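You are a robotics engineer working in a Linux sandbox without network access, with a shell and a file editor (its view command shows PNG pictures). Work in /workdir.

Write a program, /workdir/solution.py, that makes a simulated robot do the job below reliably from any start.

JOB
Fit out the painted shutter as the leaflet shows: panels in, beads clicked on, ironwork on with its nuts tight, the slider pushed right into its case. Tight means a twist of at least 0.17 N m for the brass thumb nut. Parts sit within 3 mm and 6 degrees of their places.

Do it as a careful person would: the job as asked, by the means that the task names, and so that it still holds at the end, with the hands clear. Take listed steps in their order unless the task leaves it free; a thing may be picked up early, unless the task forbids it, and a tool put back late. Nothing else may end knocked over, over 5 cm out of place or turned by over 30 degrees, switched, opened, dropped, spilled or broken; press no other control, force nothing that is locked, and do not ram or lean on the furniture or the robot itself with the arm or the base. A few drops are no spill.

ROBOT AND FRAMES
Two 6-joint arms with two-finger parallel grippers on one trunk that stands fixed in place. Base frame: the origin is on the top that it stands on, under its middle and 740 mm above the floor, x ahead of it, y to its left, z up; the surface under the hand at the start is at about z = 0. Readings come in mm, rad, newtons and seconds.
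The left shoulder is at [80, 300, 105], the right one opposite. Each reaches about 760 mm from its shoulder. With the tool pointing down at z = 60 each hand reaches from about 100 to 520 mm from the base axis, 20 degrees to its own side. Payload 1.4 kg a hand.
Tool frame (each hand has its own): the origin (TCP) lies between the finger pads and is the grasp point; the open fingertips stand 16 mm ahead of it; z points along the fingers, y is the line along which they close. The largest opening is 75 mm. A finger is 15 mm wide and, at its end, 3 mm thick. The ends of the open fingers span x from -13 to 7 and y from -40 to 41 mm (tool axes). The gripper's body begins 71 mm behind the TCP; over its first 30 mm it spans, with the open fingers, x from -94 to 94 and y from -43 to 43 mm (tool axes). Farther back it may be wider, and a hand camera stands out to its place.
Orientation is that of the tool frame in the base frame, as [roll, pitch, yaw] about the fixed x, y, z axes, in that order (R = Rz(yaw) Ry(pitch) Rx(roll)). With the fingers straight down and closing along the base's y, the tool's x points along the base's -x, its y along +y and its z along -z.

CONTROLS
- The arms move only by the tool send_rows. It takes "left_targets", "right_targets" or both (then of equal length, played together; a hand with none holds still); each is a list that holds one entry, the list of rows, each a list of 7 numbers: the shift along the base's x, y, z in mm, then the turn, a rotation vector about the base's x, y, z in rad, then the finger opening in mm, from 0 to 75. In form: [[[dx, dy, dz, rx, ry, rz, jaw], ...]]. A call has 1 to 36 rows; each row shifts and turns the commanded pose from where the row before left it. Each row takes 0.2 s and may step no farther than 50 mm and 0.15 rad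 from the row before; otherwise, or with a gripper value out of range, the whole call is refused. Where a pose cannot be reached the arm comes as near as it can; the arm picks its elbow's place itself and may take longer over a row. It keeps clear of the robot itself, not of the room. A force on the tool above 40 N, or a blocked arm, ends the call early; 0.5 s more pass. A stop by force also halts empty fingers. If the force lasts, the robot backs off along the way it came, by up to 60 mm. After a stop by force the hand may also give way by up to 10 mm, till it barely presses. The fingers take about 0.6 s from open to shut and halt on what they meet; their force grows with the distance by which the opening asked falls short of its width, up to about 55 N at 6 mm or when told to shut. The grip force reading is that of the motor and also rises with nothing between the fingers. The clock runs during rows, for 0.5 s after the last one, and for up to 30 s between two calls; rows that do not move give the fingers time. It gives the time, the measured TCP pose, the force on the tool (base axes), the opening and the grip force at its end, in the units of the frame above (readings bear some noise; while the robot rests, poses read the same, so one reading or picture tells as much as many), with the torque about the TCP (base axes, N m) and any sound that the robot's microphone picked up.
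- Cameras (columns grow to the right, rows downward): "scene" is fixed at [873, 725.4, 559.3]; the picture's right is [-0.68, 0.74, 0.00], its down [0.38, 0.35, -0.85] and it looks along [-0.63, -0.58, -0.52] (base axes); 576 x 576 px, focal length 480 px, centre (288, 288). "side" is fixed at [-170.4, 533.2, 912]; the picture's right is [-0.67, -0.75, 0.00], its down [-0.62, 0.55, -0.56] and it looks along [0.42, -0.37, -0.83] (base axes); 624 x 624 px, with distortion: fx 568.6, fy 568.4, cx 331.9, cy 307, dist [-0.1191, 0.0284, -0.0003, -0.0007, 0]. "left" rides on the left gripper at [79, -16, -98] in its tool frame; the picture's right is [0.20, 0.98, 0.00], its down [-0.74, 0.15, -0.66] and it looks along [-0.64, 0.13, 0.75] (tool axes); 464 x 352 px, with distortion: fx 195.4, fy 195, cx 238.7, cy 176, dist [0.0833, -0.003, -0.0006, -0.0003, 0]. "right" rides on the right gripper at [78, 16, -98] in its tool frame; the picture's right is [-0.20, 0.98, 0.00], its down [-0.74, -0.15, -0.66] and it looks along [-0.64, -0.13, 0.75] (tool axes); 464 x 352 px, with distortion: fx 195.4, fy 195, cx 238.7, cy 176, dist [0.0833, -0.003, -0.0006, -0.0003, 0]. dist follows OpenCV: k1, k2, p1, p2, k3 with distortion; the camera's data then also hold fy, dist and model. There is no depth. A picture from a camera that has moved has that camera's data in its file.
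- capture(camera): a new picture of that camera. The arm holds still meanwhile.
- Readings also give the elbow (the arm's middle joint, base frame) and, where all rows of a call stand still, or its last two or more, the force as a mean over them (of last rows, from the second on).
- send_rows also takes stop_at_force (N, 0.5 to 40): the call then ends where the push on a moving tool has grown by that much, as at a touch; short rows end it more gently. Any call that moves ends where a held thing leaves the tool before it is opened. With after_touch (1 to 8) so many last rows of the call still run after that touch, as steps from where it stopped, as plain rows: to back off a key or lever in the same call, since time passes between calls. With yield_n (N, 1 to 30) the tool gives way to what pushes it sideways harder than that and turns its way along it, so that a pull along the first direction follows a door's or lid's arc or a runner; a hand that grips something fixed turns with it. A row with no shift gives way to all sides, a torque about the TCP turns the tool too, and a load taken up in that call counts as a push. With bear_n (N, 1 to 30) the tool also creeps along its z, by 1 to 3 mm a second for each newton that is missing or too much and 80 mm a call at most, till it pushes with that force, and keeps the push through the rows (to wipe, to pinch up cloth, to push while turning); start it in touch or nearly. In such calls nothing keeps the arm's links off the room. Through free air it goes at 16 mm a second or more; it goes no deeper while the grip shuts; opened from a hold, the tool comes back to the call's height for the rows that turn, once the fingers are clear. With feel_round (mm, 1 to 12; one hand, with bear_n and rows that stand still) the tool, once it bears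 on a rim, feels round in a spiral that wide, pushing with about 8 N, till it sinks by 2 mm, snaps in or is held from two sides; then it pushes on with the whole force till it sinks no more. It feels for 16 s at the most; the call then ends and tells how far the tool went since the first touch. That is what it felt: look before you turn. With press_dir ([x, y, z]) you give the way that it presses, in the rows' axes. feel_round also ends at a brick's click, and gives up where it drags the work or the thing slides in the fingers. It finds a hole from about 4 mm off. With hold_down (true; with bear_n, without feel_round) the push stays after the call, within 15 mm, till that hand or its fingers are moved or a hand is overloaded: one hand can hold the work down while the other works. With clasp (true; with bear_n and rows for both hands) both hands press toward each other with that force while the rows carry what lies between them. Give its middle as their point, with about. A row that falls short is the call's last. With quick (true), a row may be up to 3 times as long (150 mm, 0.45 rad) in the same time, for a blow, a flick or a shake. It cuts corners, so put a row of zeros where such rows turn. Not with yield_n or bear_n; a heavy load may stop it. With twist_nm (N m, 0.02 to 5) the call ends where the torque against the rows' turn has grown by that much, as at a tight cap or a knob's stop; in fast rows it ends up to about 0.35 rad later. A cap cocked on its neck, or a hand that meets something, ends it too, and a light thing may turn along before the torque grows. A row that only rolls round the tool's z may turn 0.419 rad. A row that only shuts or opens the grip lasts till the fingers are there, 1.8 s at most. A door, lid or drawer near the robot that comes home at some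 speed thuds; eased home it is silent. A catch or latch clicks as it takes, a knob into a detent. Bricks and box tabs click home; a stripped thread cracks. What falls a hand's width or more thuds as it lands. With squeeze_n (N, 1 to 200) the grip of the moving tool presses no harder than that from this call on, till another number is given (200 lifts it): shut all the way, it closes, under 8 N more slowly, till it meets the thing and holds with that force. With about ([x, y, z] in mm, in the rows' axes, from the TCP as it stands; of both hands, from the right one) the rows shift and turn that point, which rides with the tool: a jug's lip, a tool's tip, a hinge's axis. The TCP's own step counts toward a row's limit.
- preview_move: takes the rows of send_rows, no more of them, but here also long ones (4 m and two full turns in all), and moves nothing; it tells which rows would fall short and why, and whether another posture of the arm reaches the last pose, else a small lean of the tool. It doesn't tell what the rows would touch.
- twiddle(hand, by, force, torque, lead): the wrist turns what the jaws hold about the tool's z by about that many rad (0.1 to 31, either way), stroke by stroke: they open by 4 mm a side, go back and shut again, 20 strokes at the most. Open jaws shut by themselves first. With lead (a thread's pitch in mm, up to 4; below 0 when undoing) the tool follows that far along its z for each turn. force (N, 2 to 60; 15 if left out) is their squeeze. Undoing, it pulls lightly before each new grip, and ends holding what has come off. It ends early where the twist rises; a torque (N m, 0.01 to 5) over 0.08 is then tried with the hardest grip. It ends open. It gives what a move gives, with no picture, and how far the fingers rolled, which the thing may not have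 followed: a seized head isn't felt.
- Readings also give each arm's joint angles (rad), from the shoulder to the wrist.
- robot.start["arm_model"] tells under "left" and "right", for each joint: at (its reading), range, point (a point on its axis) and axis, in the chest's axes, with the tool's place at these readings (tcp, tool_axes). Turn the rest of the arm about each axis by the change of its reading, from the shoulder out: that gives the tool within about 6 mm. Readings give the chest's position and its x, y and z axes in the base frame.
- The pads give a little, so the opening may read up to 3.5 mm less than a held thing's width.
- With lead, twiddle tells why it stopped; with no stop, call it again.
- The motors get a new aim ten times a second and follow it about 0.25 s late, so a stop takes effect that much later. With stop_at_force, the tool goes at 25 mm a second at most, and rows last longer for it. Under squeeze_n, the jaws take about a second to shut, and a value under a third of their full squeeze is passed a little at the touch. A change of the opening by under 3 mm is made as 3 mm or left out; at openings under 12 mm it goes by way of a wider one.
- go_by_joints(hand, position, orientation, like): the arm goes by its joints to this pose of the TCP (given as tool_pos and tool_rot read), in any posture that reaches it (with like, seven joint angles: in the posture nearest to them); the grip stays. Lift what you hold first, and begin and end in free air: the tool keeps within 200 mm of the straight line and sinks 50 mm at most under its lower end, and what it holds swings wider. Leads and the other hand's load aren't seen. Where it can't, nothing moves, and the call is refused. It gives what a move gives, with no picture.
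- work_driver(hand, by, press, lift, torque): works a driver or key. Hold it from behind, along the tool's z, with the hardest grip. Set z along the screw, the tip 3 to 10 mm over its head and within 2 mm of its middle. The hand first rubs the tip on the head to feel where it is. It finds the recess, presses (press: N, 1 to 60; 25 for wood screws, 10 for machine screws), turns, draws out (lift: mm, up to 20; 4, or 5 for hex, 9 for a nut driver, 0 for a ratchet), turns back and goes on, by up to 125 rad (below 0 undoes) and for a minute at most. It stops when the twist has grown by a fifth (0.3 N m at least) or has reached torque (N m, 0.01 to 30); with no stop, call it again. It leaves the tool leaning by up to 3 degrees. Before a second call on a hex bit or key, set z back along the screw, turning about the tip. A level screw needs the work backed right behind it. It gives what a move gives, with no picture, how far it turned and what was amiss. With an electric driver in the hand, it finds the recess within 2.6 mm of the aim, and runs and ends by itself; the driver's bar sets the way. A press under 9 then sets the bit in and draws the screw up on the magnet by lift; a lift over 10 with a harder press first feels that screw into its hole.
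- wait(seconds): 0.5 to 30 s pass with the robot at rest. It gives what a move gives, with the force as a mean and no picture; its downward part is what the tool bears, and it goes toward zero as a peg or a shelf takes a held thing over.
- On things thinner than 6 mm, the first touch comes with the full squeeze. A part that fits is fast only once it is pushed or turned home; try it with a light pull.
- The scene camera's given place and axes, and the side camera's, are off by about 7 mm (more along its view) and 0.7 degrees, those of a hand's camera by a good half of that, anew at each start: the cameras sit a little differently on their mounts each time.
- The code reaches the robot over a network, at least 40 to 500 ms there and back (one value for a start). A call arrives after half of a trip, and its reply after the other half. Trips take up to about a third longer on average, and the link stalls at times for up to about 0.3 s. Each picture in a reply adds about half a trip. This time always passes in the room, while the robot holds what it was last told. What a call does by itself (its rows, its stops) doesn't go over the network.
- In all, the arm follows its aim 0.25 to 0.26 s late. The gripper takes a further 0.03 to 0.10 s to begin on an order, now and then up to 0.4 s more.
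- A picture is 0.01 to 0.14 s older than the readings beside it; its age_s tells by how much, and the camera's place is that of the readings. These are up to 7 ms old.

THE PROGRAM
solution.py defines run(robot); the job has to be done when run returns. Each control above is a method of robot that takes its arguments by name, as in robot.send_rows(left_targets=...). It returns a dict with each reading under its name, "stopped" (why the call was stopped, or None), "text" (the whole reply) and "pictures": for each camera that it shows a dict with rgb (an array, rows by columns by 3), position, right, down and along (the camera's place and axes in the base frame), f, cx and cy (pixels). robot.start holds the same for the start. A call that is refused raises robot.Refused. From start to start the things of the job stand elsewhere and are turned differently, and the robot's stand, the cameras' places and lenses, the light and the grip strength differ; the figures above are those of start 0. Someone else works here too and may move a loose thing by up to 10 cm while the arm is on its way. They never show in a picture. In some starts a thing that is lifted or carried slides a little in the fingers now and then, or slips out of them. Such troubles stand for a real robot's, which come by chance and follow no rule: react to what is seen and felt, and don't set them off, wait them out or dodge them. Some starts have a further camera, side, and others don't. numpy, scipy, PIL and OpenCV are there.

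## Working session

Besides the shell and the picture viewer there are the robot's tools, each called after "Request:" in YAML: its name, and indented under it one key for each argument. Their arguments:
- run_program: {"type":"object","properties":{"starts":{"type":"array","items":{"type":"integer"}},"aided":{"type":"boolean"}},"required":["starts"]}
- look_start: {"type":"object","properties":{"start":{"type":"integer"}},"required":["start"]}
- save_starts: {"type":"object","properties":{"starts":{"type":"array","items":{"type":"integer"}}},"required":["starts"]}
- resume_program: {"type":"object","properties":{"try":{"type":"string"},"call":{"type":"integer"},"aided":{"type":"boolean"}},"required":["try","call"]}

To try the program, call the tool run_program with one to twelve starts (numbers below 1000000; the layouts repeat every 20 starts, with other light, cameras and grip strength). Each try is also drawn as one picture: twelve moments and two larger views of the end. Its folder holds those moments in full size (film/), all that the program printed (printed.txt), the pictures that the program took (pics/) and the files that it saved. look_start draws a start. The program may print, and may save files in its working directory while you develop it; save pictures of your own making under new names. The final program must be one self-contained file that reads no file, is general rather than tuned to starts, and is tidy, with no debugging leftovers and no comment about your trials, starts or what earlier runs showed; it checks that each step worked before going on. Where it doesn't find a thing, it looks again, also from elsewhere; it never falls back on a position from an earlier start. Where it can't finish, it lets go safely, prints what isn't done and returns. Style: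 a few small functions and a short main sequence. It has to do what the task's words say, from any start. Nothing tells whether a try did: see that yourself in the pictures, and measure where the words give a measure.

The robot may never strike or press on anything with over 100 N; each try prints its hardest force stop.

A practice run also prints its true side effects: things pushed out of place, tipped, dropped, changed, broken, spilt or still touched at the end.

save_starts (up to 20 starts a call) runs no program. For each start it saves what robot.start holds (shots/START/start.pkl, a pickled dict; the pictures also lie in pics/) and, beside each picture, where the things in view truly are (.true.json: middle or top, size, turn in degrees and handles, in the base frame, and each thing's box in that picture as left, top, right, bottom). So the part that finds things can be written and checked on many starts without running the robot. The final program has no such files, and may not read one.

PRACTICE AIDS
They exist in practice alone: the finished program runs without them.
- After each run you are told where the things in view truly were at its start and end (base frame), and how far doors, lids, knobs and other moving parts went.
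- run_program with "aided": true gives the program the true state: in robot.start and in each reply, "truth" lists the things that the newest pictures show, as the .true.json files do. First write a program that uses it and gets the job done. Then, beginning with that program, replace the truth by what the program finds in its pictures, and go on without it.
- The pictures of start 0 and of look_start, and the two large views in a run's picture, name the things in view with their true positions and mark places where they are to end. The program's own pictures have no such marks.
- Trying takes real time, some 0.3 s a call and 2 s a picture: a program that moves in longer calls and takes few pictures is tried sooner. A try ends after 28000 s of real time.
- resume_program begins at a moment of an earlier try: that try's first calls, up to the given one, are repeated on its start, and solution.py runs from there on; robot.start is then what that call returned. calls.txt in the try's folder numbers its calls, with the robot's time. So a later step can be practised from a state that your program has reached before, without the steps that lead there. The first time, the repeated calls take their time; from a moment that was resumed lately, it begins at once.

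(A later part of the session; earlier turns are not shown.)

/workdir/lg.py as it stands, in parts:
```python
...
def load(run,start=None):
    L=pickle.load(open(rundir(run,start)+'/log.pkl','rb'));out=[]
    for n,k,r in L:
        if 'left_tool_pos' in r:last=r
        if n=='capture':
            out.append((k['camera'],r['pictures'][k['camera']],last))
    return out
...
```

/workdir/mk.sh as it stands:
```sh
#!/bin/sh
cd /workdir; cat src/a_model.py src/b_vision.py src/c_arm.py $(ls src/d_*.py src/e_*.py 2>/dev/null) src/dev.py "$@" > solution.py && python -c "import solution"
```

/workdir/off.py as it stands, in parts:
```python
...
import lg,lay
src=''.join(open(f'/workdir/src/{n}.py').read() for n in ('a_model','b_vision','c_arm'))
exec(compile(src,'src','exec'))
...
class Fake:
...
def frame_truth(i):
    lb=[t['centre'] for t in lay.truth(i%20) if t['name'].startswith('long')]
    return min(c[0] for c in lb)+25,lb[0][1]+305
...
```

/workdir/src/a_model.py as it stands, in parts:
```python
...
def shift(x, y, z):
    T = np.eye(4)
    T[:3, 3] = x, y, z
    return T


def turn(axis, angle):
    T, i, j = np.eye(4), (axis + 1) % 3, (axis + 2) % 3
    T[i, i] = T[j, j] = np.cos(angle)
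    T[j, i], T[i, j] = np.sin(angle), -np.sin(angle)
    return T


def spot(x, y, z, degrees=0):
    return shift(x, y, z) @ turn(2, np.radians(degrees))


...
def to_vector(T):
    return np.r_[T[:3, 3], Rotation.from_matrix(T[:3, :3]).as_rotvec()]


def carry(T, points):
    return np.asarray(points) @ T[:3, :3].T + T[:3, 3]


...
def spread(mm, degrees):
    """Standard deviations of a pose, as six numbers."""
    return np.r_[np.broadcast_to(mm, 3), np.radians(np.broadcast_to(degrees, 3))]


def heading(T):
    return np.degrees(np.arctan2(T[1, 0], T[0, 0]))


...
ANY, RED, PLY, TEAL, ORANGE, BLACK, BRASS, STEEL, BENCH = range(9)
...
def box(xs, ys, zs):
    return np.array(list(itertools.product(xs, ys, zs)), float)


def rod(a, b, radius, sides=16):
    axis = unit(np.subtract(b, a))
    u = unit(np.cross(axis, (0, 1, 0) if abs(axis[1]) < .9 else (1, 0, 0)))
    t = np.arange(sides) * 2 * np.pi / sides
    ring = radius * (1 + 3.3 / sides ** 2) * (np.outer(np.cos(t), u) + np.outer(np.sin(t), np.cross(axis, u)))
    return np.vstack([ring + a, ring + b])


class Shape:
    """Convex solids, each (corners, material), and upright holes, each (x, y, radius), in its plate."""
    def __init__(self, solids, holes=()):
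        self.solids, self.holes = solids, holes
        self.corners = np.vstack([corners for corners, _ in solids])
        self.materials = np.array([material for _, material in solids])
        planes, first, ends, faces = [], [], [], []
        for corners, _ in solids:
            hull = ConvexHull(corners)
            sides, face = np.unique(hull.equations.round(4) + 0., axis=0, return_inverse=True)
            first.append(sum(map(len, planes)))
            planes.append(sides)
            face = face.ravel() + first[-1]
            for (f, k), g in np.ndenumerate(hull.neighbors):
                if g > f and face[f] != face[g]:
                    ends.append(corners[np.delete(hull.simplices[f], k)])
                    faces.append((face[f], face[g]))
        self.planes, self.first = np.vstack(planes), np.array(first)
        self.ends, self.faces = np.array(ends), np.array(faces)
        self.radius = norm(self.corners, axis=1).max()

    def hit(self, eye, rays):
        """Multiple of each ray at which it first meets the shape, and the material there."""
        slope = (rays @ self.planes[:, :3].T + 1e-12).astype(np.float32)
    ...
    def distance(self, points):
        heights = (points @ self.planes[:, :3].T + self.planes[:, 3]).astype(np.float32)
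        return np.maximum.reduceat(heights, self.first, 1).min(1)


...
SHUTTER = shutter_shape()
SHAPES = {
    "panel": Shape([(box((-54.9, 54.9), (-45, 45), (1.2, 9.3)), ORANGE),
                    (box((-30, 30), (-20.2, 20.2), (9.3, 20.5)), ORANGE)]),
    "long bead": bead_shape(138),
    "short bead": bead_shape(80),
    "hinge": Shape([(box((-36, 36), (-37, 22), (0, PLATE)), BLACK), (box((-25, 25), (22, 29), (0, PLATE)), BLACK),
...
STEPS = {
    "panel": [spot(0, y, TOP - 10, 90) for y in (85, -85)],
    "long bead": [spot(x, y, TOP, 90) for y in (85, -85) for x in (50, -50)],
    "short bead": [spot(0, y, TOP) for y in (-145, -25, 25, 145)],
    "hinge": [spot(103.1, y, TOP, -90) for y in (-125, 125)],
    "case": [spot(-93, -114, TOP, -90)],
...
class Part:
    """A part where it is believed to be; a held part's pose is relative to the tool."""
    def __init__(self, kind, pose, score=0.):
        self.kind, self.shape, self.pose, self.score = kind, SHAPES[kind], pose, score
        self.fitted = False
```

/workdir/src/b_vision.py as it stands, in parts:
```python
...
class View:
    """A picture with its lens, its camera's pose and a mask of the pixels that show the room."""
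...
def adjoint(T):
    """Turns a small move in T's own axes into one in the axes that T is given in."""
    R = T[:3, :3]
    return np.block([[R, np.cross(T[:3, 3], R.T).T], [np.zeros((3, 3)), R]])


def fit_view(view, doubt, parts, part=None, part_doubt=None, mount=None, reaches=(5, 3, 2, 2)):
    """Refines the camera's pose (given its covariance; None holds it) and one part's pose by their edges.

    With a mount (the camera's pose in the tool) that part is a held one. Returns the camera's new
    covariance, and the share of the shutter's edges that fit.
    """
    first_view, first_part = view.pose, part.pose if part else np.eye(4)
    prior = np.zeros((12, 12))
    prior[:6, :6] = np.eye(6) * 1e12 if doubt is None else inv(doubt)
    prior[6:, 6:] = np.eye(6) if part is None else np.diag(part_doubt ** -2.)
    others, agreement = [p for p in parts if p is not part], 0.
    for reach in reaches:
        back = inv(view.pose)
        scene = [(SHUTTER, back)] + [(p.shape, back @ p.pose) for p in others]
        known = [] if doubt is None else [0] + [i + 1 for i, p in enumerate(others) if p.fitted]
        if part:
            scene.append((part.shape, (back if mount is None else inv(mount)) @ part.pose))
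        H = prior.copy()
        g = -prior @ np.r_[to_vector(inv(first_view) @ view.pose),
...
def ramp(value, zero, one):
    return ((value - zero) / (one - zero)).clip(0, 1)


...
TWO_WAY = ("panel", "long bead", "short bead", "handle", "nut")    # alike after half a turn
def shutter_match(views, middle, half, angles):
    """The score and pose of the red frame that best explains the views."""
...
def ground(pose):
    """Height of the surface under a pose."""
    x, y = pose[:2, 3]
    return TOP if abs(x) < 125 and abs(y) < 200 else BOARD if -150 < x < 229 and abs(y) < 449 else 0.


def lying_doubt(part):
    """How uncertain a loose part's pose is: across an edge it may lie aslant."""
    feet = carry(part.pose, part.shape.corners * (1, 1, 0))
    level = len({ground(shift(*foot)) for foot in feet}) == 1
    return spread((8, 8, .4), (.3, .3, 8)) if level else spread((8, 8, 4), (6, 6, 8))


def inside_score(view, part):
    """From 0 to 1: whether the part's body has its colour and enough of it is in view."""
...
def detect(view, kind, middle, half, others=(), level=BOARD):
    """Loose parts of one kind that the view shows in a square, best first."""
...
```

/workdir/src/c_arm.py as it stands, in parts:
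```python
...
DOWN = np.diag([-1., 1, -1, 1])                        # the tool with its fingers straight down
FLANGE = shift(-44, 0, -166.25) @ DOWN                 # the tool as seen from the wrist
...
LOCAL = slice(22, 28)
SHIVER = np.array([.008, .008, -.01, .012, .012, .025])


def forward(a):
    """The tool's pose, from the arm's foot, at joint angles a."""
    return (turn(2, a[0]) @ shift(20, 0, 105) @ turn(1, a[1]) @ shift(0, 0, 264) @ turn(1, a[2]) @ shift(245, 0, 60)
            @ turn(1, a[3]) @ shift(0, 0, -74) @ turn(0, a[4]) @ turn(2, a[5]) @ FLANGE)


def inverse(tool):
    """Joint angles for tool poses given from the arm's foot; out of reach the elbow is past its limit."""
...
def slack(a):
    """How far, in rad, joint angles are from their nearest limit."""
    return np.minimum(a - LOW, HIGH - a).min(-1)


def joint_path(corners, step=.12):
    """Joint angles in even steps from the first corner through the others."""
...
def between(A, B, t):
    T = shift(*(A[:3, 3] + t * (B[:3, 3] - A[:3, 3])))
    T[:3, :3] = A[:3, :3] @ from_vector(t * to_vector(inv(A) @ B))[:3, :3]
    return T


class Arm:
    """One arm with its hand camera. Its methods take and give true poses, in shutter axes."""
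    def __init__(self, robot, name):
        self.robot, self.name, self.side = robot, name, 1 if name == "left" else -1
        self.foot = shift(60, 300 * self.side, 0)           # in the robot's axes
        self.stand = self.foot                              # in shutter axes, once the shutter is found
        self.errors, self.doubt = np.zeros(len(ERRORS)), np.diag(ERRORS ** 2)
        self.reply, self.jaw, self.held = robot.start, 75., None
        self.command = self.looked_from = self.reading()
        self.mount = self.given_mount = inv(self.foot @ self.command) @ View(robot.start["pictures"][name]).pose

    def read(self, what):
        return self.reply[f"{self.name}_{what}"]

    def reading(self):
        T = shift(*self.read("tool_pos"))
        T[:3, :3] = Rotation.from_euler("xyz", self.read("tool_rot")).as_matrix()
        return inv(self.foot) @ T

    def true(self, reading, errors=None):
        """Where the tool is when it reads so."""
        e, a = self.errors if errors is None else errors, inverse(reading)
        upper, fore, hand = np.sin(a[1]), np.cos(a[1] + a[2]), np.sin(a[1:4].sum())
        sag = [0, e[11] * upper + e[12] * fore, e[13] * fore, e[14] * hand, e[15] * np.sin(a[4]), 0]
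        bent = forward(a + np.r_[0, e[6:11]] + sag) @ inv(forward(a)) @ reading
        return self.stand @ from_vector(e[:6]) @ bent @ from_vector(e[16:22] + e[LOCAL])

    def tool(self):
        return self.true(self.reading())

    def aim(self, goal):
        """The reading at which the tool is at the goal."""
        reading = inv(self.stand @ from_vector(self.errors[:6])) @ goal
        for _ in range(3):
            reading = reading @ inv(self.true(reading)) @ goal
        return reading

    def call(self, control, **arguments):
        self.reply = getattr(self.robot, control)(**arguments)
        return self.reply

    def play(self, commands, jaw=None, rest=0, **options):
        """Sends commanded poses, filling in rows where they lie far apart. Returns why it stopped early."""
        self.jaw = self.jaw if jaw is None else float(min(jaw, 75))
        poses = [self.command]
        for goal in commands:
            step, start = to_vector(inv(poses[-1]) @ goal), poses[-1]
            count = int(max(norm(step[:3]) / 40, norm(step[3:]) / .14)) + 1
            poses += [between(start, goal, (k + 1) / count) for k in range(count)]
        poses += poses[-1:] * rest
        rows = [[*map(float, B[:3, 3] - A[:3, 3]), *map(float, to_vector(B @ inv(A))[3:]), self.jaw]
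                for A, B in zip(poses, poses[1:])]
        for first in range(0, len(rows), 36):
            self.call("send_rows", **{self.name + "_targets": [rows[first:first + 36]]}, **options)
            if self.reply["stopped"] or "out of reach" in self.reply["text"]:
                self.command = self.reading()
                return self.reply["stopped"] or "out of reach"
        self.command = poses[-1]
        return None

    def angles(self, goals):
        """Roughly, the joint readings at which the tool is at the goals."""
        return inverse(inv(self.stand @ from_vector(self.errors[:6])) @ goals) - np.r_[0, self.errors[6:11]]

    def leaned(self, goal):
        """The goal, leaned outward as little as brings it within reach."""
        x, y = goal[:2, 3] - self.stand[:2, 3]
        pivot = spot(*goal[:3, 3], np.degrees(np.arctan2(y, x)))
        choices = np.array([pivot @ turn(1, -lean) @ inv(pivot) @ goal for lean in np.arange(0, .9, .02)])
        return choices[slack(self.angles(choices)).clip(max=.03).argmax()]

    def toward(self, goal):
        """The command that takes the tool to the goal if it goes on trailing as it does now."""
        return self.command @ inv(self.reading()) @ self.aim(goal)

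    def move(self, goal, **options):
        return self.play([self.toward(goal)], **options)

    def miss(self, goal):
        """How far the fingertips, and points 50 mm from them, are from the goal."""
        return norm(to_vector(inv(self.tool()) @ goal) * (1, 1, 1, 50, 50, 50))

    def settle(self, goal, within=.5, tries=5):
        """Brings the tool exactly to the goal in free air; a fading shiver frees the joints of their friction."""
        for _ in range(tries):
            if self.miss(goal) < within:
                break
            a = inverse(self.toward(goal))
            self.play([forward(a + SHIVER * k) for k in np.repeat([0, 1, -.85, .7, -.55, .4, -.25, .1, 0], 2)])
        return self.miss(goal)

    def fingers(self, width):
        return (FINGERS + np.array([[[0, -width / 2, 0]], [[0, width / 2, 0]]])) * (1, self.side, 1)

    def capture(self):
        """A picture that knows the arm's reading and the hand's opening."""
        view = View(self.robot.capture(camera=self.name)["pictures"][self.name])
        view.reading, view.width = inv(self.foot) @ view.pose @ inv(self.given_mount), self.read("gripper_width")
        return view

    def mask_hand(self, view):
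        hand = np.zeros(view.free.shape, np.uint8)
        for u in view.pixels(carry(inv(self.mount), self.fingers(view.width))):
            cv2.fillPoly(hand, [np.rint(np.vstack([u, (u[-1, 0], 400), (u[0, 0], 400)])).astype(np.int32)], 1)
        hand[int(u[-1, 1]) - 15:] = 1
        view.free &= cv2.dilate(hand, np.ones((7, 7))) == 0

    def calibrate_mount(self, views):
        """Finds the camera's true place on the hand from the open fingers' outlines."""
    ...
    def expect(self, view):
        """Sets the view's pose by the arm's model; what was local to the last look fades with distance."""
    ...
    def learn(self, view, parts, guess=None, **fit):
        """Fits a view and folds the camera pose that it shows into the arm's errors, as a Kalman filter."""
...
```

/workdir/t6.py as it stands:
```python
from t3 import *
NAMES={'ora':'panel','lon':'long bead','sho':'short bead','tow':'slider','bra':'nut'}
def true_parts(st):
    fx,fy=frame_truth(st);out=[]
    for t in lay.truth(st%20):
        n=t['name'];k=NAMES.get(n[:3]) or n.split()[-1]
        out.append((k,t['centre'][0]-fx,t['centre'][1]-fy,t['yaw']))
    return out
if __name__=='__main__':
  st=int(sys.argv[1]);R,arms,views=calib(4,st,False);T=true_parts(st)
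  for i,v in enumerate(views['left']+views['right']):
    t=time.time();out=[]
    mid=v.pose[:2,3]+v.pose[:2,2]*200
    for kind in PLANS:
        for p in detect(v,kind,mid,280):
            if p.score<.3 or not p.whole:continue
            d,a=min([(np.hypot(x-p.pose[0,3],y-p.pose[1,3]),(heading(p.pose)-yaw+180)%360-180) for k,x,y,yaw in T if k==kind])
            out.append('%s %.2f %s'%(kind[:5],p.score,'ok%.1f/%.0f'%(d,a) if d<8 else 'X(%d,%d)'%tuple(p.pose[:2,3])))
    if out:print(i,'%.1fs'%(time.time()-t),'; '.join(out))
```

```bash
cd /workdir && python - <<'E'
s=open('src/c_arm.py').read()
a=s.index('    def settle');b=s.index('    def fingers')
s=s[:a]+'''    def settle(self, goal, within=.7, tries=5):
        """Creeps up to a goal in free air, against the joints' friction."""
        for _ in range(tries):
            if self.miss(goal) < within:
                break
            self.move(goal, rest=1)

'''+s[b:]
s=s.replace("SHIVER = np.array([.008, .008, -.01, .012, .012, .025])\n","")
open('src/c_arm.py','w').write(s)
s=open('src/a_model.py').read()
s=s.replace('''        self.radius = norm(self.corners, axis=1).max()
''','''        self.radius = norm(self.corners, axis=1).max()
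        skin = np.linspace(self.ends[:, 0], self.ends[:, 1], 15).reshape(-1, 3)
        self.skin = skin[np.unique((skin // 9).astype(int), axis=0, return_index=True)[1]]
''')
s=s.replace("        self.fitted = False\n","        self.fitted = self.whole = False\n")
open('src/a_model.py','w').write(s)
E
cat > src/d_plan.py <<'E'
# ---------------------------------------------------------------- planning

# The leaflet on its stand behind the board, and the wall at the bench's end.
ROOM = Shape([(np.vstack([box((240, 440), (-245, 245), [0]), box([340], (-245, 245), [290])]), ANY),
              (box((-900, 900), (-900, -765), (0, 900)), ANY)])
# The arms' feet and the camera mast, in the robot's axes.
TRUNK = Shape([(rod((60, y, 0), (60, y, 170), 48), ANY) for y in (300, -300)]
              + [(box((25, 97), (y - 102, y + 102), (0, 8)), ANY) for y in (300, -300)]
              + [(rod((0, 0, 0), (0, 0, 55), 55), ANY), (rod((0, 0, 0), (0, 0, 600), 25), ANY)])


class Grip:
    """A way to hold a part: the fingertips' place, the turn and tilt of the tool there, and the width held."""

    def __init__(self, point, degrees, tilt, width, cost=0.):
        self.pose = spot(*point, degrees) @ turn(1, -np.radians(tilt)) @ DOWN @ shift(0, 0, -9)
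        self.width, self.tilt, self.cost = width, tilt, cost + (tilt / 30) ** 2
        self.opening = width + 12


def grips(point, turns, width, cost=0., tilts=range(-20, 41, 5)):
    return [Grip(point, degrees, tilt, width, cost) for degrees in turns for tilt in tilts]


GRIPS = {"panel": grips((0, 0, 20), (0, 180), 40) + grips((0, 0, 20), (90, 270), 60, .3),
         "long bead": grips((0, 0, 10.5), (0, 180), 18),
         "short bead": grips((0, 0, 10.5), (0, 180), 18),
         "hinge": grips((0, 29.6, 12), (0, 180), 15) + grips((0, 29.6, 11), (90, 270), 52, .3),
         "case": grips((5, 0, 14), (0, 180), 17),
         "handle": grips((0, 0, 33), (0, 180), 10),
         "nut": grips((0, 0, 15), range(0, 360, 20), 24, tilts=(0, 10, 20, 30)),
         "slider": grips((-41.5, 0, 28), range(0, 360, 30), 15.5, tilts=(0, 10, 20, 30))}


def hand_points(opening):
    """Points (x, y, z, radius) that cover the fingers, the hand, its camera and the wrist, in tool axes."""
    levels = ((13, -6, 3), (7, -12, 4.5), (0, -20, 6), (-12, -31, 8), (-30, -48, 15), (-52, -55, 25))
    points = [(x, s * (opening / 2 + t), z, 0) for z, back, thick in levels for x in np.linspace(5, back, 3)
              for t in (0, thick) for s in (1, -1)]
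    points += [(x, y, -81, 10) for x in (-84, -56, -28, 0) for y in (-45, 0, 45)]
    return np.array(points + [(79, 16, -98, 20), (79, -16, -98, 20), (-44, 0, -130, 45)])


def clearance(arm, tool, opening, parts, load=None):
    """Least distance of the hand, the wrist and a part in the hand from all else."""
    hand = hand_points(opening)
    wrist = tool @ inv(FLANGE) @ turn(2, -arm.angles(tool)[5])
    points = np.vstack([carry(tool, hand[:, :3]), carry(wrist, [(55, 0, 0), (0, 0, 74)])])
    radii = np.r_[hand[:, 3], 50, 50]
    if load:
        points = np.vstack([points, carry(tool @ load.pose, load.shape.skin)])
        radii = np.r_[radii, np.zeros(len(load.shape.skin))]
    things = [(SHUTTER, np.eye(4)), (ROOM, np.eye(4)), (TRUNK, arm.stand @ inv(arm.foot))]
    things += [(p.shape, p.pose) for p in parts if norm(p.pose[:3, 3] - tool[:3, 3]) < p.shape.radius + 130]
    return min((shape.distance(carry(inv(pose), points)) - radii).min() for shape, pose in things)


def reach_cost(arm, tools):
    """0 where tool poses, and those a little above them, are well within reach; more toward its limits."""
    spare = np.minimum(slack(arm.angles(tools)), slack(arm.angles(shift(0, 0, 20) @ tools)))
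    return np.where(spare > .015, 2 * ramp(spare, .15, .015) ** 2, np.inf)


def room_cost(arm, tool, grip, parts):
    gap = clearance(arm, shift(0, 0, 6) @ tool, grip.opening, parts)
    return 4 * ramp(gap, 6, 0) + 20 * ramp(gap, 0, -10)


def cheapest(choices, extra):
    """The least (cost, choice) of such pairs after a dearer reckoning adds extra(*choice) to each."""
    best = np.inf, None
    for cost, choice in sorted(choices, key=lambda pair: pair[0]):
        if cost >= best[0]:
            break
        best = min(best, (cost + extra(*choice), choice), key=lambda pair: pair[0])
    return best


def variants(kind, pose):
    """The poses in which a part looks the same as in this one."""
    turns = range(0, 360, 20) if kind == "nut" else (0, 180) if kind in TWO_WAY else [0]
    return [pose @ spot(0, 0, 0, degrees) for degrees in turns]


def transfer(arms, kind, source, place, parts, final=True):
    """The cheapest way (cost, (arm, grip, pose)) for one hand to bring a part from a pose to a place."""
    ways = [g for g in GRIPS[kind] if not (final and kind == "nut" and g.tilt)]
    poses, choices = np.array([g.pose for g in ways]), []
    for arm in arms:
        take = reach_cost(arm, source @ poses) + [g.cost for g in ways]
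        for pose in variants(kind, place) if take.min() < np.inf else []:
            cost = take + reach_cost(arm, pose @ poses)
            if final and kind == "slider":
                cost += reach_cost(arm, pose @ shift(SLIDE, 0, 0) @ poses)
            choices += [(c, (arm, g, pose)) for c, g in zip(cost, ways) if c < np.inf]
    return cheapest(choices, lambda arm, g, pose: sum(room_cost(arm, p @ g.pose, g, parts) for p in (source, pose)))


def free_spots(kind, parts):
    """Level places, clear of all else, where a part can be set down between two grips."""
    shape = SHAPES[kind]
    sole = shape.skin[shape.skin[:, 2] < 2] * (1.1, 1.1, 0)
    for x, y, degrees in itertools.product((-205, -180, -90, 0, 90, 180), range(-400, 401, 40), (0, 45, 90, 135, 180, 270)):
        if degrees >= (1 if kind == "nut" else 180 if kind in TWO_WAY else 360):
            continue
        pose = spot(x, y, ground(shift(x, y, 0)), degrees)
        above = carry(pose, np.vstack([sole * k + (0, 0, 3) for k in (1, .66, .33)]))
        if (SHUTTER.distance(above - (0, 0, 4)).max() < 0 and SHUTTER.distance(above).min() > 2.5
                and all(p.shape.distance(carry(inv(p.pose), above)).min() > 12 for p in parts)):
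            yield pose


def plan(arms, part, place, parts):
    """The next move (cost, (arm, grip, pose)) for a part: to its place, or first to a spot on the way there."""
    others = [p for p in parts if p is not part]
    direct = transfer(arms, part.kind, part.pose, place, others)
    if direct[0] < RELAY:
        return direct
    best = direct
    for pose in free_spots(part.kind, others):
        if TRUNK.distance(carry(arms[0].foot @ inv(arms[0].stand) @ pose, part.shape.skin)).min() > 15:
            cost, move = transfer(arms, part.kind, part.pose, pose, others, final=False)
            cost += RELAY + norm(pose[:2, 3] - place[:2, 3]) / 1000
            if cost < best[0]:
                best = min(best, (cost + transfer(arms, part.kind, pose, place, others)[0], move), key=lambda p: p[0])
    return best


E
sed -i 's/^class Grip:/RELAY = 2.5      # the cost of setting a part down on its way\nSLIDE = 112      # how far outside its place the slider starts\n\n\nclass Grip:/' src/d_plan.py
sed -i "s/('a_model','b_vision','c_arm')/('a_model','b_vision','c_arm','d_plan')/" off.py
cat > t8.py <<'E'
from off import *
from t6 import true_parts
for st in map(int,sys.argv[1:]):
    S=pickle.load(open(f'shots/{st}/start.pkl','rb'));R=Fake(S);arms=[Arm(R,n) for n in('left','right')]
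    fx,fy=frame_truth(st)
    for a in arms:a.stand=shift(-fx,-fy,0)@a.foot
    parts=[Part(k,spot(x,y,ground(shift(x,y,0)),yaw+(90 if k=='short bead' else 0))) for k,x,y,yaw in true_parts(st)]
    parts+=[Part('nut',spot(x,-418,9)) for x in(-25,31,87,143)]
    out=[];t=time.time()
    for kind,places in STEPS.items():
        for place in places:
            p=min((p for p in parts if p.kind==kind and not p.fitted),key=lambda p:norm(p.pose[:2,3]-place[:2,3]))
            o=kind[:2]
            for k in range(3):
                c,m=plan(arms,p,place,parts)
                if m is None:o+=' NONE';break
                arm,g,pose=m;p.pose=pose;o+=' %s%d:%.1f'%(arm.name[0].upper(),g.tilt,c)
                if norm(pose[:3,3]-place[:3,3])<1:break
                o+='@(%d,%d)'%tuple(pose[:2,3])
            p.pose=place;p.fitted=True
            if c>1.5 or k:out.append(o)
    print(st,fy,'%.0fs'%(time.time()-t),' | '.join(out))
E
python t8.py 0 1 3 4 5 11 17
```

```text
0 65.0 5s nu R0:2.8@(-180,80) L0:0.0 | nu R0:2.6@(-180,80) L0:0.0
1 15.0 7s hi L40:2.3 | ha L-5:8.1 | nu R0:2.8@(-180,120) L0:0.0 | nu R0:2.6@(-180,120) L0:0.0
3 115.0 7s lo R40:1.8 | sh L0:3.0 | nu R0:2.8@(-180,40) L0:0.0 | nu R0:2.7@(-180,40) L0:0.0
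4 -35.0 4s sh L0:2.7@(-180,-80) R0:0.0 | hi L0:2.8@(-205,-80) R0:0.0 | nu R0:2.7@(-90,80) L0:0.0
5 -235.0 2s sh R-5:2.1 | hi R35:1.7 | hi L5:2.7@(90,280) R-5:0.0 | nu R30:3.6@(-180,40) R0:0.0
11 165.0 4s nu R0:2.8@(-180,0) L0:0.0 | nu R0:2.7@(-180,0) L0:0.0 | nu R0:2.6@(-180,0) L0:0.0
17 -235.0 1s pa R40:1.8 | hi L40:1.8 | nu R30:3.6@(90,-40) R0:0.0
```

```bash
cd /workdir && python - <<'E'
s=open('src/c_arm.py').read()
s=s.replace('''        self.command = self.looked_from = self.reading()
        self.mount = self.given_mount = inv(self.foot @ self.command) @ View''','''        self.looked_from = self.reading()
        self.mount = self.given_mount = inv(self.foot @ self.reading()) @ View''')
a=s.index('    def play');b=s.index('    def angles')
s=s[:a]+'''    def play(self, readings, jaw=None, rest=0, **options):
        """Moves on through these readings, filling in rows where they lie far apart. Returns why it stopped early."""
        self.jaw = self.jaw if jaw is None else float(min(jaw, 75))
        poses = [self.reading()]
        for goal in readings:
            step, start = to_vector(inv(poses[-1]) @ goal), poses[-1]
            count = int(max(norm(step[:3]) / 40, norm(step[3:]) / .14)) + 1
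            poses += [between(start, goal, (k + 1) / count) for k in range(count)]
        poses += poses[-1:] * rest
        rows = [[*map(float, B[:3, 3] - A[:3, 3]), *map(float, to_vector(B @ inv(A))[3:].round(9)), self.jaw]
                for A, B in zip(poses, poses[1:])]
        for first in range(0, len(rows), 36):
            if self.call("send_rows", **{self.name + "_targets": [rows[first:first + 36]]}, **options)["stopped"]:
                break
        return self.reply["stopped"]

'''+s[b:]
a=s.index('    def toward');b=s.index('    def miss')
s=s[:a]+'''    def move(self, goal, **options):
        return self.play([self.aim(goal)], **options)

    def grip(self, opening):
        self.play([], opening, rest=1)
        return self.read("gripper_width")

'''+s[b:]
s=s.replace("            self.move(goal, rest=1)\n","            if self.move(goal, rest=1):\n                break\n")
open('src/c_arm.py','w').write(s)
s=open('src/b_vision.py').read()
s=s.replace('''    prior[6:, 6:] = np.eye(6) if part is None else np.diag(part_doubt ** -2.)
''','''    axes = np.eye(6) if mount is None else adjoint(first_part)
    prior[6:, 6:] = np.eye(6) if part is None else axes.T @ np.diag(part_doubt ** -2.) @ axes
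''')
s=s.replace("that part is a held one. Returns the camera's new\n    covariance,","that part is a held one, and its doubt is in tool axes.\n    Returns the camera's new covariance,")
open('src/b_vision.py','w').write(s)
E
cat > src/e_job.py <<'E'
# ---------------------------------------------------------------- the job

LEAD = {"panel": 10, "long bead": 5, "short bead": 5, "hinge": 13.5, "case": 13.5, "handle": 13.5, "nut": 10.5}
TUCKED = inverse(shift(270, 0, 200) @ turn(1, -.26) @ DOWN)


class Trouble(Exception):
    """A step did not work out."""


def overlap(a, b):
    return min(p.shape.distance(carry(inv(p.pose) @ q.pose, (q.shape.skin - q.shape.corners.mean(0)) * .7
                                      + q.shape.corners.mean(0))).min() for p, q in ((a, b), (b, a))) < 0


class Job:
    def __init__(self, robot):
        self.robot, self.parts, self.working = robot, [], None
        self.arms = [Arm(robot, "left"), Arm(robot, "right")]

    # ------------------------------------------------------------ getting about

    def station(self, arm, point, radius, height, tilt, roll=0):
        """A tool pose at some radius from the arm's foot, toward a point on the bench."""
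        x, y, _ = carry(inv(arm.stand), (*point, 0))
        return arm.stand @ turn(2, np.arctan2(y, x)) @ spot(radius, 0, height, roll) @ turn(1, -np.radians(tilt)) @ DOWN

    def park(self, arm):
        self.swing(arm, arm.stand @ spot(0, 0, 0, 35 * arm.side) @ shift(210, 0, 150) @ turn(1, -.1) @ DOWN)

    def swing(self, arm, goal, jaw=None):
        """Goes to a pose by the joints, drawn in and up no more than it takes to keep clear of things."""
        ends = inverse(arm.reading()), inverse(arm.aim(goal))
        opening = max(arm.read("gripper_width"), jaw or 0)

        def gap(a):
            return clearance(arm, arm.true(forward(a)), opening, self.parts, arm.held)

        enough, ways = min(14, gap(ends[0]) - 1, gap(ends[1]) - 1), []
        for tuck in (0, .1, .2, .35, .6, 1):
            corners = [ends[0], *(a + tuck * (TUCKED - a) * (0, 1, 1, 1, 1, 0) for a in ends), ends[1]]
            ways.append((min(map(gap, joint_path(corners, .07))), corners))
            if ways[-1][0] >= enough:
                break
        stopped = arm.play(map(forward, joint_path(max(ways, key=lambda way: way[0])[1])), jaw)
        if stopped:
            raise Trouble(stopped)
        arm.settle(goal, 4, 2)

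    def travel(self, arm, goal, jaw=None):
        if self.working not in (arm, None):
            self.park(self.working)
        self.working = arm
        self.swing(arm, arm.leaned(goal), jaw)

    def rise(self, arm, height):
        arm.settle(arm.leaned(shift(0, 0, height) @ arm.tool()), 4, 3)

    # ------------------------------------------------------------ looking

    def look(self, arm, part=None, doubt=None):
        """Takes a picture, and refines the arm's model and the held or given part by it."""
        view = arm.capture()
        arm.mask_hand(view)
        arm.expect(view)
        if arm.held:
            arm.learn(view, self.parts, part=arm.held, part_doubt=spread((2.5, .7, 1.5), (2, 3, 2)), mount=arm.mount,
                      reaches=(8, 5, 3, 2, 2))
        else:
            arm.learn(view, self.parts, part=part, part_doubt=doubt, reaches=(8, 5, 3, 2, 2))
        return view

    def note(self, found):
        """Takes newly seen parts into the list; of those that overlap or are too many, the better seen stay."""
        kept = [p for p in self.parts if p.fitted]
        for part in sorted(found + [p for p in self.parts if not p.fitted], key=lambda p: -p.score):
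            if sum(p.kind == part.kind for p in kept) < len(STEPS[part.kind]) and not any(overlap(part, p) for p in kept):
                kept.append(part)
        self.parts = kept

    def scan(self, view, kinds):
        middle = view.pose[:2, 3] + 180 * view.pose[:2, 2]
        self.note([p for kind in kinds for p in detect(view, kind, middle, 270) if p.whole and p.score > .55])

    def missing(self):
        return [kind for kind in STEPS if sum(p.kind == kind for p in self.parts) < len(STEPS[kind])]

    def survey(self):
        """Finds the shutter, calibrates each arm on it and lists the loose parts."""
        pictures = self.robot.start["pictures"]
        _, shutter = shutter_match([View(pictures[c]) for c in ("scene", "side") if c in pictures], (350, 0), 600, range(-12, 13, 3))
        for arm in self.arms:
            arm.stand = inv(shutter) @ arm.foot
        self.working = self.arms[1]
        for arm in self.arms:
            views, s = [], arm.side
            for point, *pose in (((70, 420 * s), 330, 200, 15), ((120, 200 * s), 330, 200, 15), ((40, 0), 300, 190, 12),
                                 ((-70, 0), 230, 160, 3), ((-40, 260 * s), 200, 150, 0), ((-110, 450 * s), 200, 150, 0)):
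                self.travel(arm, self.station(arm, point, *pose), 75)
                views.append(arm.capture())
            self.calibrate(arm, views)
            for view in views:
                self.scan(view, STEPS)

    def calibrate(self, arm, views):
        arm.calibrate_mount(views)
        for view in views:
            arm.mask_hand(view)
            arm.expect(view)
        _, pose = shutter_match(views[1:4], (0, 0), 330, range(-10, 11, 2))
        arm.stand = inv(pose) @ arm.stand
        for k in (2, 3, 1, 4, 0, 5):
            arm.expect(views[k])
            agreement = arm.learn(views[k], [], reaches=(14, 10, 7, 5, 3, 2, 2))
            say("%.2f" % agreement, end=" ")
        say(arm.errors[:3], np.degrees(arm.errors[3:11]))

    # ------------------------------------------------------------ handling

    def confirm(self, arm, part):
        """Looks at a loose part from near. False if it isn't as expected; the list of parts is then put right."""
        before = part.pose
        view = self.look(arm, part, lying_doubt(part))
        part.score *= inside_score(view, part)
        others = [p for p in self.parts if p is not part]
        rivals = [p for p in detect(view, part.kind, before[:2, 3], 200, [p for p in others if p.fitted])
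                  if not any(overlap(p, q) for q in others)]
        say("  confirm %.2f" % part.score, mm(inv(before) @ part.pose), ["%.2f" % p.score for p in rivals[:3]])
        if rivals and rivals[0].score > max(part.score + .06, .45):
            part.pose, part.score = rivals[0].pose, rivals[0].score
        elif part.score < .45:
            self.parts.remove(part)
            return False
        return min(norm(to_vector(inv(p) @ part.pose) * (1, 1, 1, 50, 50, 50)) for p in variants(part.kind, before)) < 15

    def pick(self, arm, part, grip):
        self.travel(arm, shift(0, 0, 55) @ part.pose @ grip.pose, 75)
        if not self.confirm(arm, part):
            raise Trouble("it was not as expected")
        arm.move(arm.leaned(shift(0, 0, 22) @ part.pose @ grip.pose), jaw=grip.opening, rest=1)
        self.look(arm, part, lying_doubt(part))
        say("  near %.2f" % part.score, part.pose[:3, 3])
        goal = part.pose @ grip.pose
        arm.settle(shift(0, 0, 17) @ goal, 1.2, 3)
        arm.move(goal)
        arm.settle(goal, 1.2, 2)
        say("  at grip", mm(inv(goal) @ arm.tool()), end="")
        width = arm.grip(0)
        say(" width", width, mm(inv(goal) @ arm.tool()))
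        if abs(width - grip.width + 1) > 4:
            arm.grip(grip.opening)
            self.rise(arm, 45)
            raise Trouble("the grip failed")
        self.parts.remove(part)
        part.pose = inv(arm.tool()) @ part.pose
        part.pose[1, 3] = inv(grip.pose)[1, 3]
        arm.held = part
        self.rise(arm, 35)
        self.look(arm)
        say("  held %.2f" % part.score, mm(part.pose @ grip.pose))

    def line_up(self, arm, place, height):
        """Brings the held part to hover exactly over a place."""
        for above, within in ((height + 8, 2), (height, .7), (height, .7)):
            self.look(arm)
            arm.settle(shift(0, 0, above) @ place @ inv(arm.held.pose), within, 4)
            say("  hover %.2f" % arm.held.score, mm(inv(place) @ arm.tool() @ arm.held.pose))

    def release(self, arm, grip):
        part, arm.held = arm.held, None
        part.pose = arm.tool() @ part.pose
        arm.grip(grip.opening)
        self.parts.append(part)
        self.rise(arm, 50)
        arm.grip(75)
        return part

    def put(self, arm, grip, place):
        kind = arm.held.kind
        self.travel(arm, shift(0, 0, LEAD[kind] + 22) @ place @ inv(arm.held.pose))
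        self.line_up(arm, place, LEAD[kind] + 3)
        arm.move(shift(0, 0, -1) @ place @ inv(arm.held.pose), stop_at_force=12)
        say("  down", mm(inv(place) @ arm.tool() @ arm.held.pose), brief(arm))
        arm.play([], rest=3, bear_n=28 if "bead" in kind else 10, feel_round=3, press_dir=[0, 0, -1])
        say("  felt", mm(inv(place) @ arm.tool() @ arm.held.pose), brief(arm))
        self.look(arm)
        say("  seen %.2f" % arm.held.score, mm(inv(place) @ arm.tool() @ arm.held.pose))
        if kind == "nut":
            for _ in range(3):
                arm.call("twiddle", hand=arm.name, by=31, force=20, torque=.25, lead=1)
                say("  twiddled", mm(inv(place) @ arm.tool() @ arm.held.pose), brief(arm))
        part = self.release(arm, grip)
        part.pose = place
        self.look(arm, part, spread(2, 3))
        say("  result %.2f" % part.score, mm(inv(place) @ part.pose))
        part.fitted = True

    def set_down(self, arm, grip, pose):
        self.travel(arm, shift(0, 0, 35) @ pose @ inv(arm.held.pose))
        self.look(arm)
        arm.settle(shift(0, 0, 10) @ pose @ inv(arm.held.pose), 2, 2)
        arm.move(shift(0, 0, -2.5) @ pose @ inv(arm.held.pose), stop_at_force=10)
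        part = self.release(arm, grip)
        part.pose = spot(*pose[:3, 3], heading(part.pose))
        self.look(arm, part, lying_doubt(part))

    def fit(self, kind, place):
        """Brings a part of this kind to its place."""
        for _ in range(6):
            part = min((p for p in self.parts if p.kind == kind and not p.fitted), key=lambda p: norm((p.pose - place)[:2, 3]))
            cost, (arm, grip, pose) = plan(self.arms, part, place, self.parts)
            say(kind, self.robot.n, arm.name, "tilt", grip.tilt, "cost %.1f" % cost, part.pose[:3, 3], "->", pose[:3, 3])
            try:
                self.pick(arm, part, grip)
                if norm((pose - place)[:3, 3]) < 1:
                    return self.put(arm, grip, pose)
                self.set_down(arm, grip, pose)
            except Trouble as trouble:
                say("  trouble:", trouble)


E
cat > src/dev.py <<'E'


# ======== DEV
import pickle, time, re, os, traceback
np.set_printoptions(precision=1,suppress=True,linewidth=200)
LOG=[];OUT=[]
def say(*a,end='\n'): OUT.append(' '.join(map(str,a))+end)
def mm(T): return '('+' '.join('%.1f'%v for v in to_vector(T)*(1,1,1,57.3,57.3,57.3))+')'
def brief(arm):
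    t=[l for l in arm.reply['text'].split('\n') if not re.match(r'(left|right)[_ ](tool|force|moment|grip|joint|elbow)|chest|time_s',l)]
    return 'F%s w%.1f %s'%(np.array(arm.read('force')),arm.read('gripper_width'),' / '.join(t)[:420])
class Rec:
    def __init__(s,robot):
        s.r=robot; s.Refused=robot.Refused; s.start=robot.start; s.truth=robot.start.get('truth'); s.n=0
        LOG.append(('start',{},robot.start))
    def __getattr__(s,n):
        if n.startswith('__'): raise AttributeError(n)
        def f(**k):
            r=getattr(s.r,n)(**k); LOG.append((n,k,r)); s.truth=r.get('truth',s.truth); s.n+=1
            return r
        return f
def snap(job):
    d=dict(parts=[(p.kind,p.pose,p.score,p.fitted) for p in job.parts],working=job.working and job.working.name,
      arms=[{k:((v.kind,v.pose) if k=='held' and v else v) for k,v in vars(a).items() if k not in('robot',)} for a in job.arms])
    for a in d['arms']: a['reply']={k:v for k,v in a['reply'].items() if k!='pictures'}
    return pickle.loads(pickle.dumps(d))
def restore(job,d):
    job.parts=[]
    for k,pose,sc,f in d['parts']:
        p=Part(k,pose,sc);p.fitted=f;job.parts.append(p)
    for a,v in zip(job.arms,d['arms']):
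        vars(a).update(v)
        if a.held:a.held=Part(*a.held)
        if a.name==d['working']:job.working=a
SNAPS={}
def run(robot):
    R=Rec(robot);t=time.process_time()
    try: main(R)
    except Exception: say(traceback.format_exc());print('CRASH')
    finally:
        say('calls',R.n,'cpu %.0f'%(time.process_time()-t))
        pickle.dump(LOG,open('log.pkl','wb'));open('say.txt','w').write(''.join(OUT));pickle.dump(SNAPS,open('snaps.pkl','wb'))
E
cat > exp/e5.py <<'E'
def main(R):
    job=Job(R);job.survey()
    say('missing',job.missing(),[(p.kind[:3],round(p.score,2)) for p in job.parts])
    for kind,k in (('panel',0),('long bead',0),('short bead',3),('hinge',1),('nut',0)):
        SNAPS[R.n]=snap(job)
        job.fit(kind,STEPS[kind][k])
E
./mk.sh exp/e5.py
```

```text
(no output)
```

Request:
run_program:
  starts: [4]

```text
start 4: the program ran to its end; ended at 499 s after 198 calls; force stops 0; side effects: none; picture: runs/006_start4/film.png
truly, at the start (base frame, mm): orange shutter panel middle [232.0, 390.0, 20.0], turned 81.0 degrees; orange shutter panel middle [361.0, 347.0, 20.0], turned -90.0 degrees; black shutter hinge middle [482.0, 360.0, 17.0], turned -90.0 degrees; black shutter hinge middle [482.0, 252.0, 17.0], turned -90.0 degrees; black bow handle middle [512.0, 70.0, 31.0], turned -90.0 degrees; black tower bolt case middle [512.0, -139.0, 18.0], turned -90.0 degrees; tower bolt slider middle [512.0, -352.0, 26.0], turned -90.0 degrees; long teal bead strip middle [302.0, -340.0, 16.0], turned -90.0 degrees; long teal bead strip middle [350.0, -340.0, 16.0], turned -90.0 degrees; long teal bead strip middle [398.0, -340.0, 16.0], turned -90.0 degrees; long teal bead strip middle [446.0, -340.0, 16.0], turned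 -90.0 degrees; short teal bead strip middle [239.0, 255.0, 16.0], turned -90.0 degrees; short teal bead strip middle [239.0, 208.0, 16.0], turned -90.0 degrees; short teal bead strip middle [361.0, 255.0, 16.0], turned -90.0 degrees; short teal bead strip middle [361.0, 208.0, 16.0], turned -90.0 degrees; brass thumb nut middle [240.0, -398.0, 19.0], turned -56.0 degrees
truly, at the end (base frame, mm): orange shutter panel middle [232.0, 390.0, 20.0], turned 81.0 degrees; orange shutter panel middle [327.0, 50.0, 38.0], turned -90.0 degrees; black shutter hinge middle [482.0, 360.0, 17.0], turned -90.0 degrees; black shutter hinge middle [431.0, 89.0, 45.0], turned -90.0 degrees; black bow handle middle [512.0, 70.0, 31.0], turned -90.0 degrees; black tower bolt case middle [512.0, -139.0, 18.0], turned -90.0 degrees; tower bolt slider middle [512.0, -353.0, 26.0], turned -90.0 degrees; long teal bead strip middle [302.0, -340.0, 16.0], turned -90.0 degrees; long teal bead strip middle [377.0, 50.0, 44.0], turned -90.0 degrees; long teal bead strip middle [398.0, -340.0, 16.0], turned -90.0 degrees; long teal bead strip middle [446.0, -340.0, 16.0], turned -90.0 degrees; short teal bead strip middle [239.0, 255.0, 16.0], turned -90.0 degrees; short teal bead strip middle [239.0, 208.0, 16.0], turned -90.0 degrees; short teal bead strip middle [361.0, 255.0, 16.0], turned -90.0 degrees; short teal bead strip middle [327.0, 110.0, 45.0], turned -90.0 degrees; brass thumb nut middle [415.0, 90.0, 51.0], turned -66.0 degrees
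```

```bash
cd /workdir; cat runs/006_start4/say.txt
```

```text
0.78 0.71 0.67 0.54 0.59 0.27 [  0.3 -15.2  -1.8] [-0.1 -1.   1.8  0.4  0.5  0.8 -0.4 -0.1]
0.77 0.70 0.76 0.72 0.62 0.57 [ 5.6 20.8 -0.3] [ 0.  -0.3 -1.4 -0.2  0.9  1.3 -1.4  1.1]
missing [] [('cas', np.float64(0.94)), ('pan', np.float64(0.93)), ('pan', np.float64(0.93)), ('lon', np.float64(0.91)), ('nut', np.float64(0.88)), ('nut', np.float64(0.88)), ('nut', np.float64(0.88)), ('nut', np.float64(0.87)), ('hin', np.float64(0.86)), ('sho', np.float64(0.86)), ('lon', np.float64(0.84)), ('nut', np.float64(0.83)), ('lon', np.float64(0.83)), ('sli', np.float64(0.83)), ('lon', np.float64(0.82)), ('hin', np.float64(0.81)), ('sho', np.float64(0.75)), ('sho', np.float64(0.73)), ('sho', np.float64(0.69)), ('han', np.float64(0.68))]
panel 26 left tilt 0 cost 0.0 [ 35.  381.6   9. ] -> [ 0.  85.  26.5]
  confirm 0.51 (0.0 0.4 0.0 0.0 0.0 -0.1) ['0.51']
  near 0.60 [ 34.3 381.6   8.9]
  at grip (-0.2 -0.5 0.7 -0.0 0.1 0.1) width 41.2 (0.4 0.5 1.0 -0.1 0.1 -0.0)
  held 0.34 (0.7 -0.2 -1.5 0.8 -0.9 0.3)
  hover 0.22 (0.1 0.2 20.4 -0.1 -0.1 0.2)
  hover 0.13 (0.4 0.2 12.7 0.2 0.1 -0.1)
  hover 0.19 (0.3 0.5 13.0 0.4 -0.2 -0.0)
  down (0.4 1.1 3.9 -0.2 -0.1 0.1) F[ 0.5 -2.6  8.3] w41.2 
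  felt (0.3 1.8 1.9 0.2 -1.2 -0.2) F[ 1.1 -2.9 12.7] w41.2 left_mean force: [0.59, -0.6, 7.87] / right_mean force: [-0.52, 0.34, -0.41] / the left tool went since the first touch: [0.0, -0.1, -1.6]
  seen 0.23 (0.3 1.2 2.3 0.0 -0.9 0.1)
  result 0.13 (-0.2 0.1 0.0 -0.8 0.5 -0.5)
long bead 54 right tilt 10 cost 0.1 [  23.  -304.9    9. ] -> [50.  85.  36.5]
  confirm 0.34 (-0.2 -0.3 -0.1 -0.1 -0.0 0.2) ['0.53']
  near 0.29 [  23.  -304.5    8.8]
  at grip (0.6 -0.4 0.7 0.1 -0.1 0.1) width 17.0 (0.4 -0.6 0.8 0.1 -0.1 -0.1)
  held 0.51 (1.6 0.3 -1.6 -1.7 -0.2 0.4)
  hover 0.21 (-0.8 1.2 14.7 0.5 0.5 -0.2)
  hover 0.69 (0.4 0.3 8.1 -0.1 -0.1 0.0)
  hover 0.22 (-0.1 -0.2 8.1 -0.2 0.3 -0.1)
  down (-2.4 -0.1 0.7 -0.1 0.1 -0.2) F[1.3 1.7 7.3] w17.0 
  felt (-0.6 1.0 -1.2 -0.7 -0.5 -0.1) F[-0.4 -1.4  0.9] w17.0 left_mean force: [0.7, 0.61, 0.51] / right_mean force: [0.35, 0.43, 9.36] / the right tool went since the first touch: [0.2, 0.3, -1.6] / heard: snap / stopped in row 3 (right hand): it sank and bears again, or is held from two sides; the commanded pose is now the measured one
  seen 0.43 (-0.8 -0.3 -0.5 -1.1 -0.7 0.4)
  result 0.55 (0.2 0.0 0.9 1.4 0.1 0.1)
short bead 82 left tilt 0 cost 0.0 [ 34.1 242.7   9. ] -> [  0.  145.   36.5]
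  confirm 0.83 (-0.3 0.3 0.1 0.0 -0.0 1.0) ['0.83']
  near 0.68 [ 33.5 243.6   9.1]
  at grip (-0.2 0.4 0.6 -0.1 0.0 -0.0) width 17.0 (-0.2 0.6 0.8 0.0 -0.1 -0.1)
  held 0.52 (-0.1 -0.3 -0.7 0.5 0.1 -0.0)
  hover 0.57 (-0.5 0.5 16.6 -0.1 0.2 -0.2)
  hover 0.47 (-0.5 0.3 7.5 0.1 0.2 0.1)
  hover 0.49 (-0.1 0.9 8.4 0.1 0.1 -0.0)
  down (-0.4 0.2 1.1 0.1 0.5 -0.0) F[-1.4  1.7  7.6] w17.0 
  felt (-2.1 -1.9 1.0 0.6 0.5 -0.5) F[-0.4  3.2  8.6] w17.0 left_mean force: [-0.38, 0.92, 8.54] / right_mean force: [0.63, -0.52, 0.54] / the left tool went since the first touch: [-0.1, -0.2, -0.1]
  seen 0.78 (-0.5 0.1 1.7 0.9 0.4 0.1)
  result 0.63 (0.1 1.2 -0.2 1.0 -0.5 0.3)
hinge 114 left tilt 5 cost 0.1 [155.6 287.2   8.9] -> [103.1 125.   36.5]
  confirm 0.60 (-0.0 -0.8 -0.1 -0.0 0.0 0.0) ['0.59', '0.28', '0.20']
  near 0.55 [154.9 286.2   8.7]
  at grip (-0.4 1.0 -0.4 -0.1 -0.1 0.1) width 15.0 (-0.6 -0.2 0.6 0.1 0.0 -0.0)
  held 0.30 (-0.8 -0.2 -0.6 0.1 0.3 0.1)
  hover 0.22 (0.3 0.3 24.5 0.1 -0.3 0.1)
  hover 0.16 (0.7 0.4 18.1 0.2 -0.4 0.2)
  hover 0.11 (-1.9 -1.9 16.6 -0.0 -0.0 0.2)
  down (-0.6 -2.7 3.6 -0.2 -0.0 0.0) F[-2.6  1.5  1.6] w15.0 
  felt (-1.2 -2.4 1.5 -0.9 -1.0 0.1) F[-5.1  2.3  7.3] w15.0 left_mean force: [-2.0, 0.69, 6.69] / right_mean force: [0.65, -0.49, 0.58] / the left tool went since the first touch: [0.3, 0.0, -1.3]
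  seen 0.06 (1.0 -1.6 1.3 -0.4 2.2 2.3)
  result 0.16 (0.7 -0.5 0.0 0.7 0.3 1.6)
nut 146 right tilt 0 cost 2.7 [ -87.1 -362.9    9. ] -> [ 0.   0.  36.5]
  confirm 0.68 (-0.8 -0.3 0.0 0.0 -0.0 -0.3) ['0.69', '0.01']
  near 0.82 [ -88.3 -363.3    9. ]
  at grip (-0.2 0.5 0.6 0.1 0.2 -0.4) width 22.8 (-0.3 -0.2 0.7 0.1 0.3 -0.3)
  held 0.74 (0.3 0.2 -0.0 -0.5 -0.8 0.3)
nut 165 left tilt 0 cost 0.0 [-0.3  0.  36.5] -> [ 88.3 125.   39.5]
  confirm 0.68 (-0.0 -0.1 0.0 -0.0 0.0 -0.0) ['0.70']
  near 0.73 [-0.4 -0.3 36.5]
  at grip (-0.4 -0.6 -0.1 0.0 -0.2 0.0) width 22.6 (-0.3 0.3 -0.1 -0.2 -0.1 0.0)
  held 0.57 (-0.4 -0.3 0.1 0.7 -0.5 -0.0)
  hover 0.74 (-0.3 -0.8 21.2 -0.1 0.1 -0.1)
  hover 0.65 (-0.2 -0.6 13.5 -0.2 0.0 -0.1)
  hover 0.63 (0.2 -0.5 13.4 0.1 -0.2 0.2)
  down (0.1 -0.3 6.2 -0.3 -0.2 0.2) F[-2.2  2.8 -0.9] w22.5 stopped in row 1 (left hand): the force on the tool changed by as much as was asked; the commanded pose now lies on the row's line, as far along as the tool got
  felt (0.8 1.1 4.2 -0.7 -0.5 0.0) F[ 2.2 -0.3  8.7] w22.2 left_mean force: [0.04, 0.98, 8.12] / right_mean force: [0.04, -0.02, 0.0] / the left tool went since the first touch: [-0.1, 0.1, -1.4]
  seen 0.63 (1.1 0.8 6.0 -0.2 -1.1 0.0)
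  twiddled (-1.3 0.2 7.2 -0.5 3.5 -166.0) F[-0.5  0.8 -0.2] w35.7 left_mean force: [-0.2, -0.12, 0.37] / right_mean force: [0.02, -0.15, 0.27] / fingers rolled: 18.675 / strokes: 7
  twiddled (-1.4 0.1 7.4 -0.8 2.9 -163.4) F[ 1.7 -0.8 -0.2] w35.7 left_mean force: [1.11, -0.82, 0.31] / right_mean force: [0.34, 0.09, -0.09] / fingers rolled: 15.708 / strokes: 6
  twiddled (0.7 -1.6 5.8 0.7 1.8 -32.3) F[-0.4  1.1 -0.1] w55.5 left_mean force: [-1.09, 0.63, -0.07] / right_mean force: [-0.08, 0.1, -0.02] / fingers rolled: 4.835 / strokes: 4 / stopped: the twist at the wrist rose to the torque asked for
  result 0.67 (0.2 0.2 1.0 -0.2 -0.1 -0.1)
calls 198 cpu 48
```

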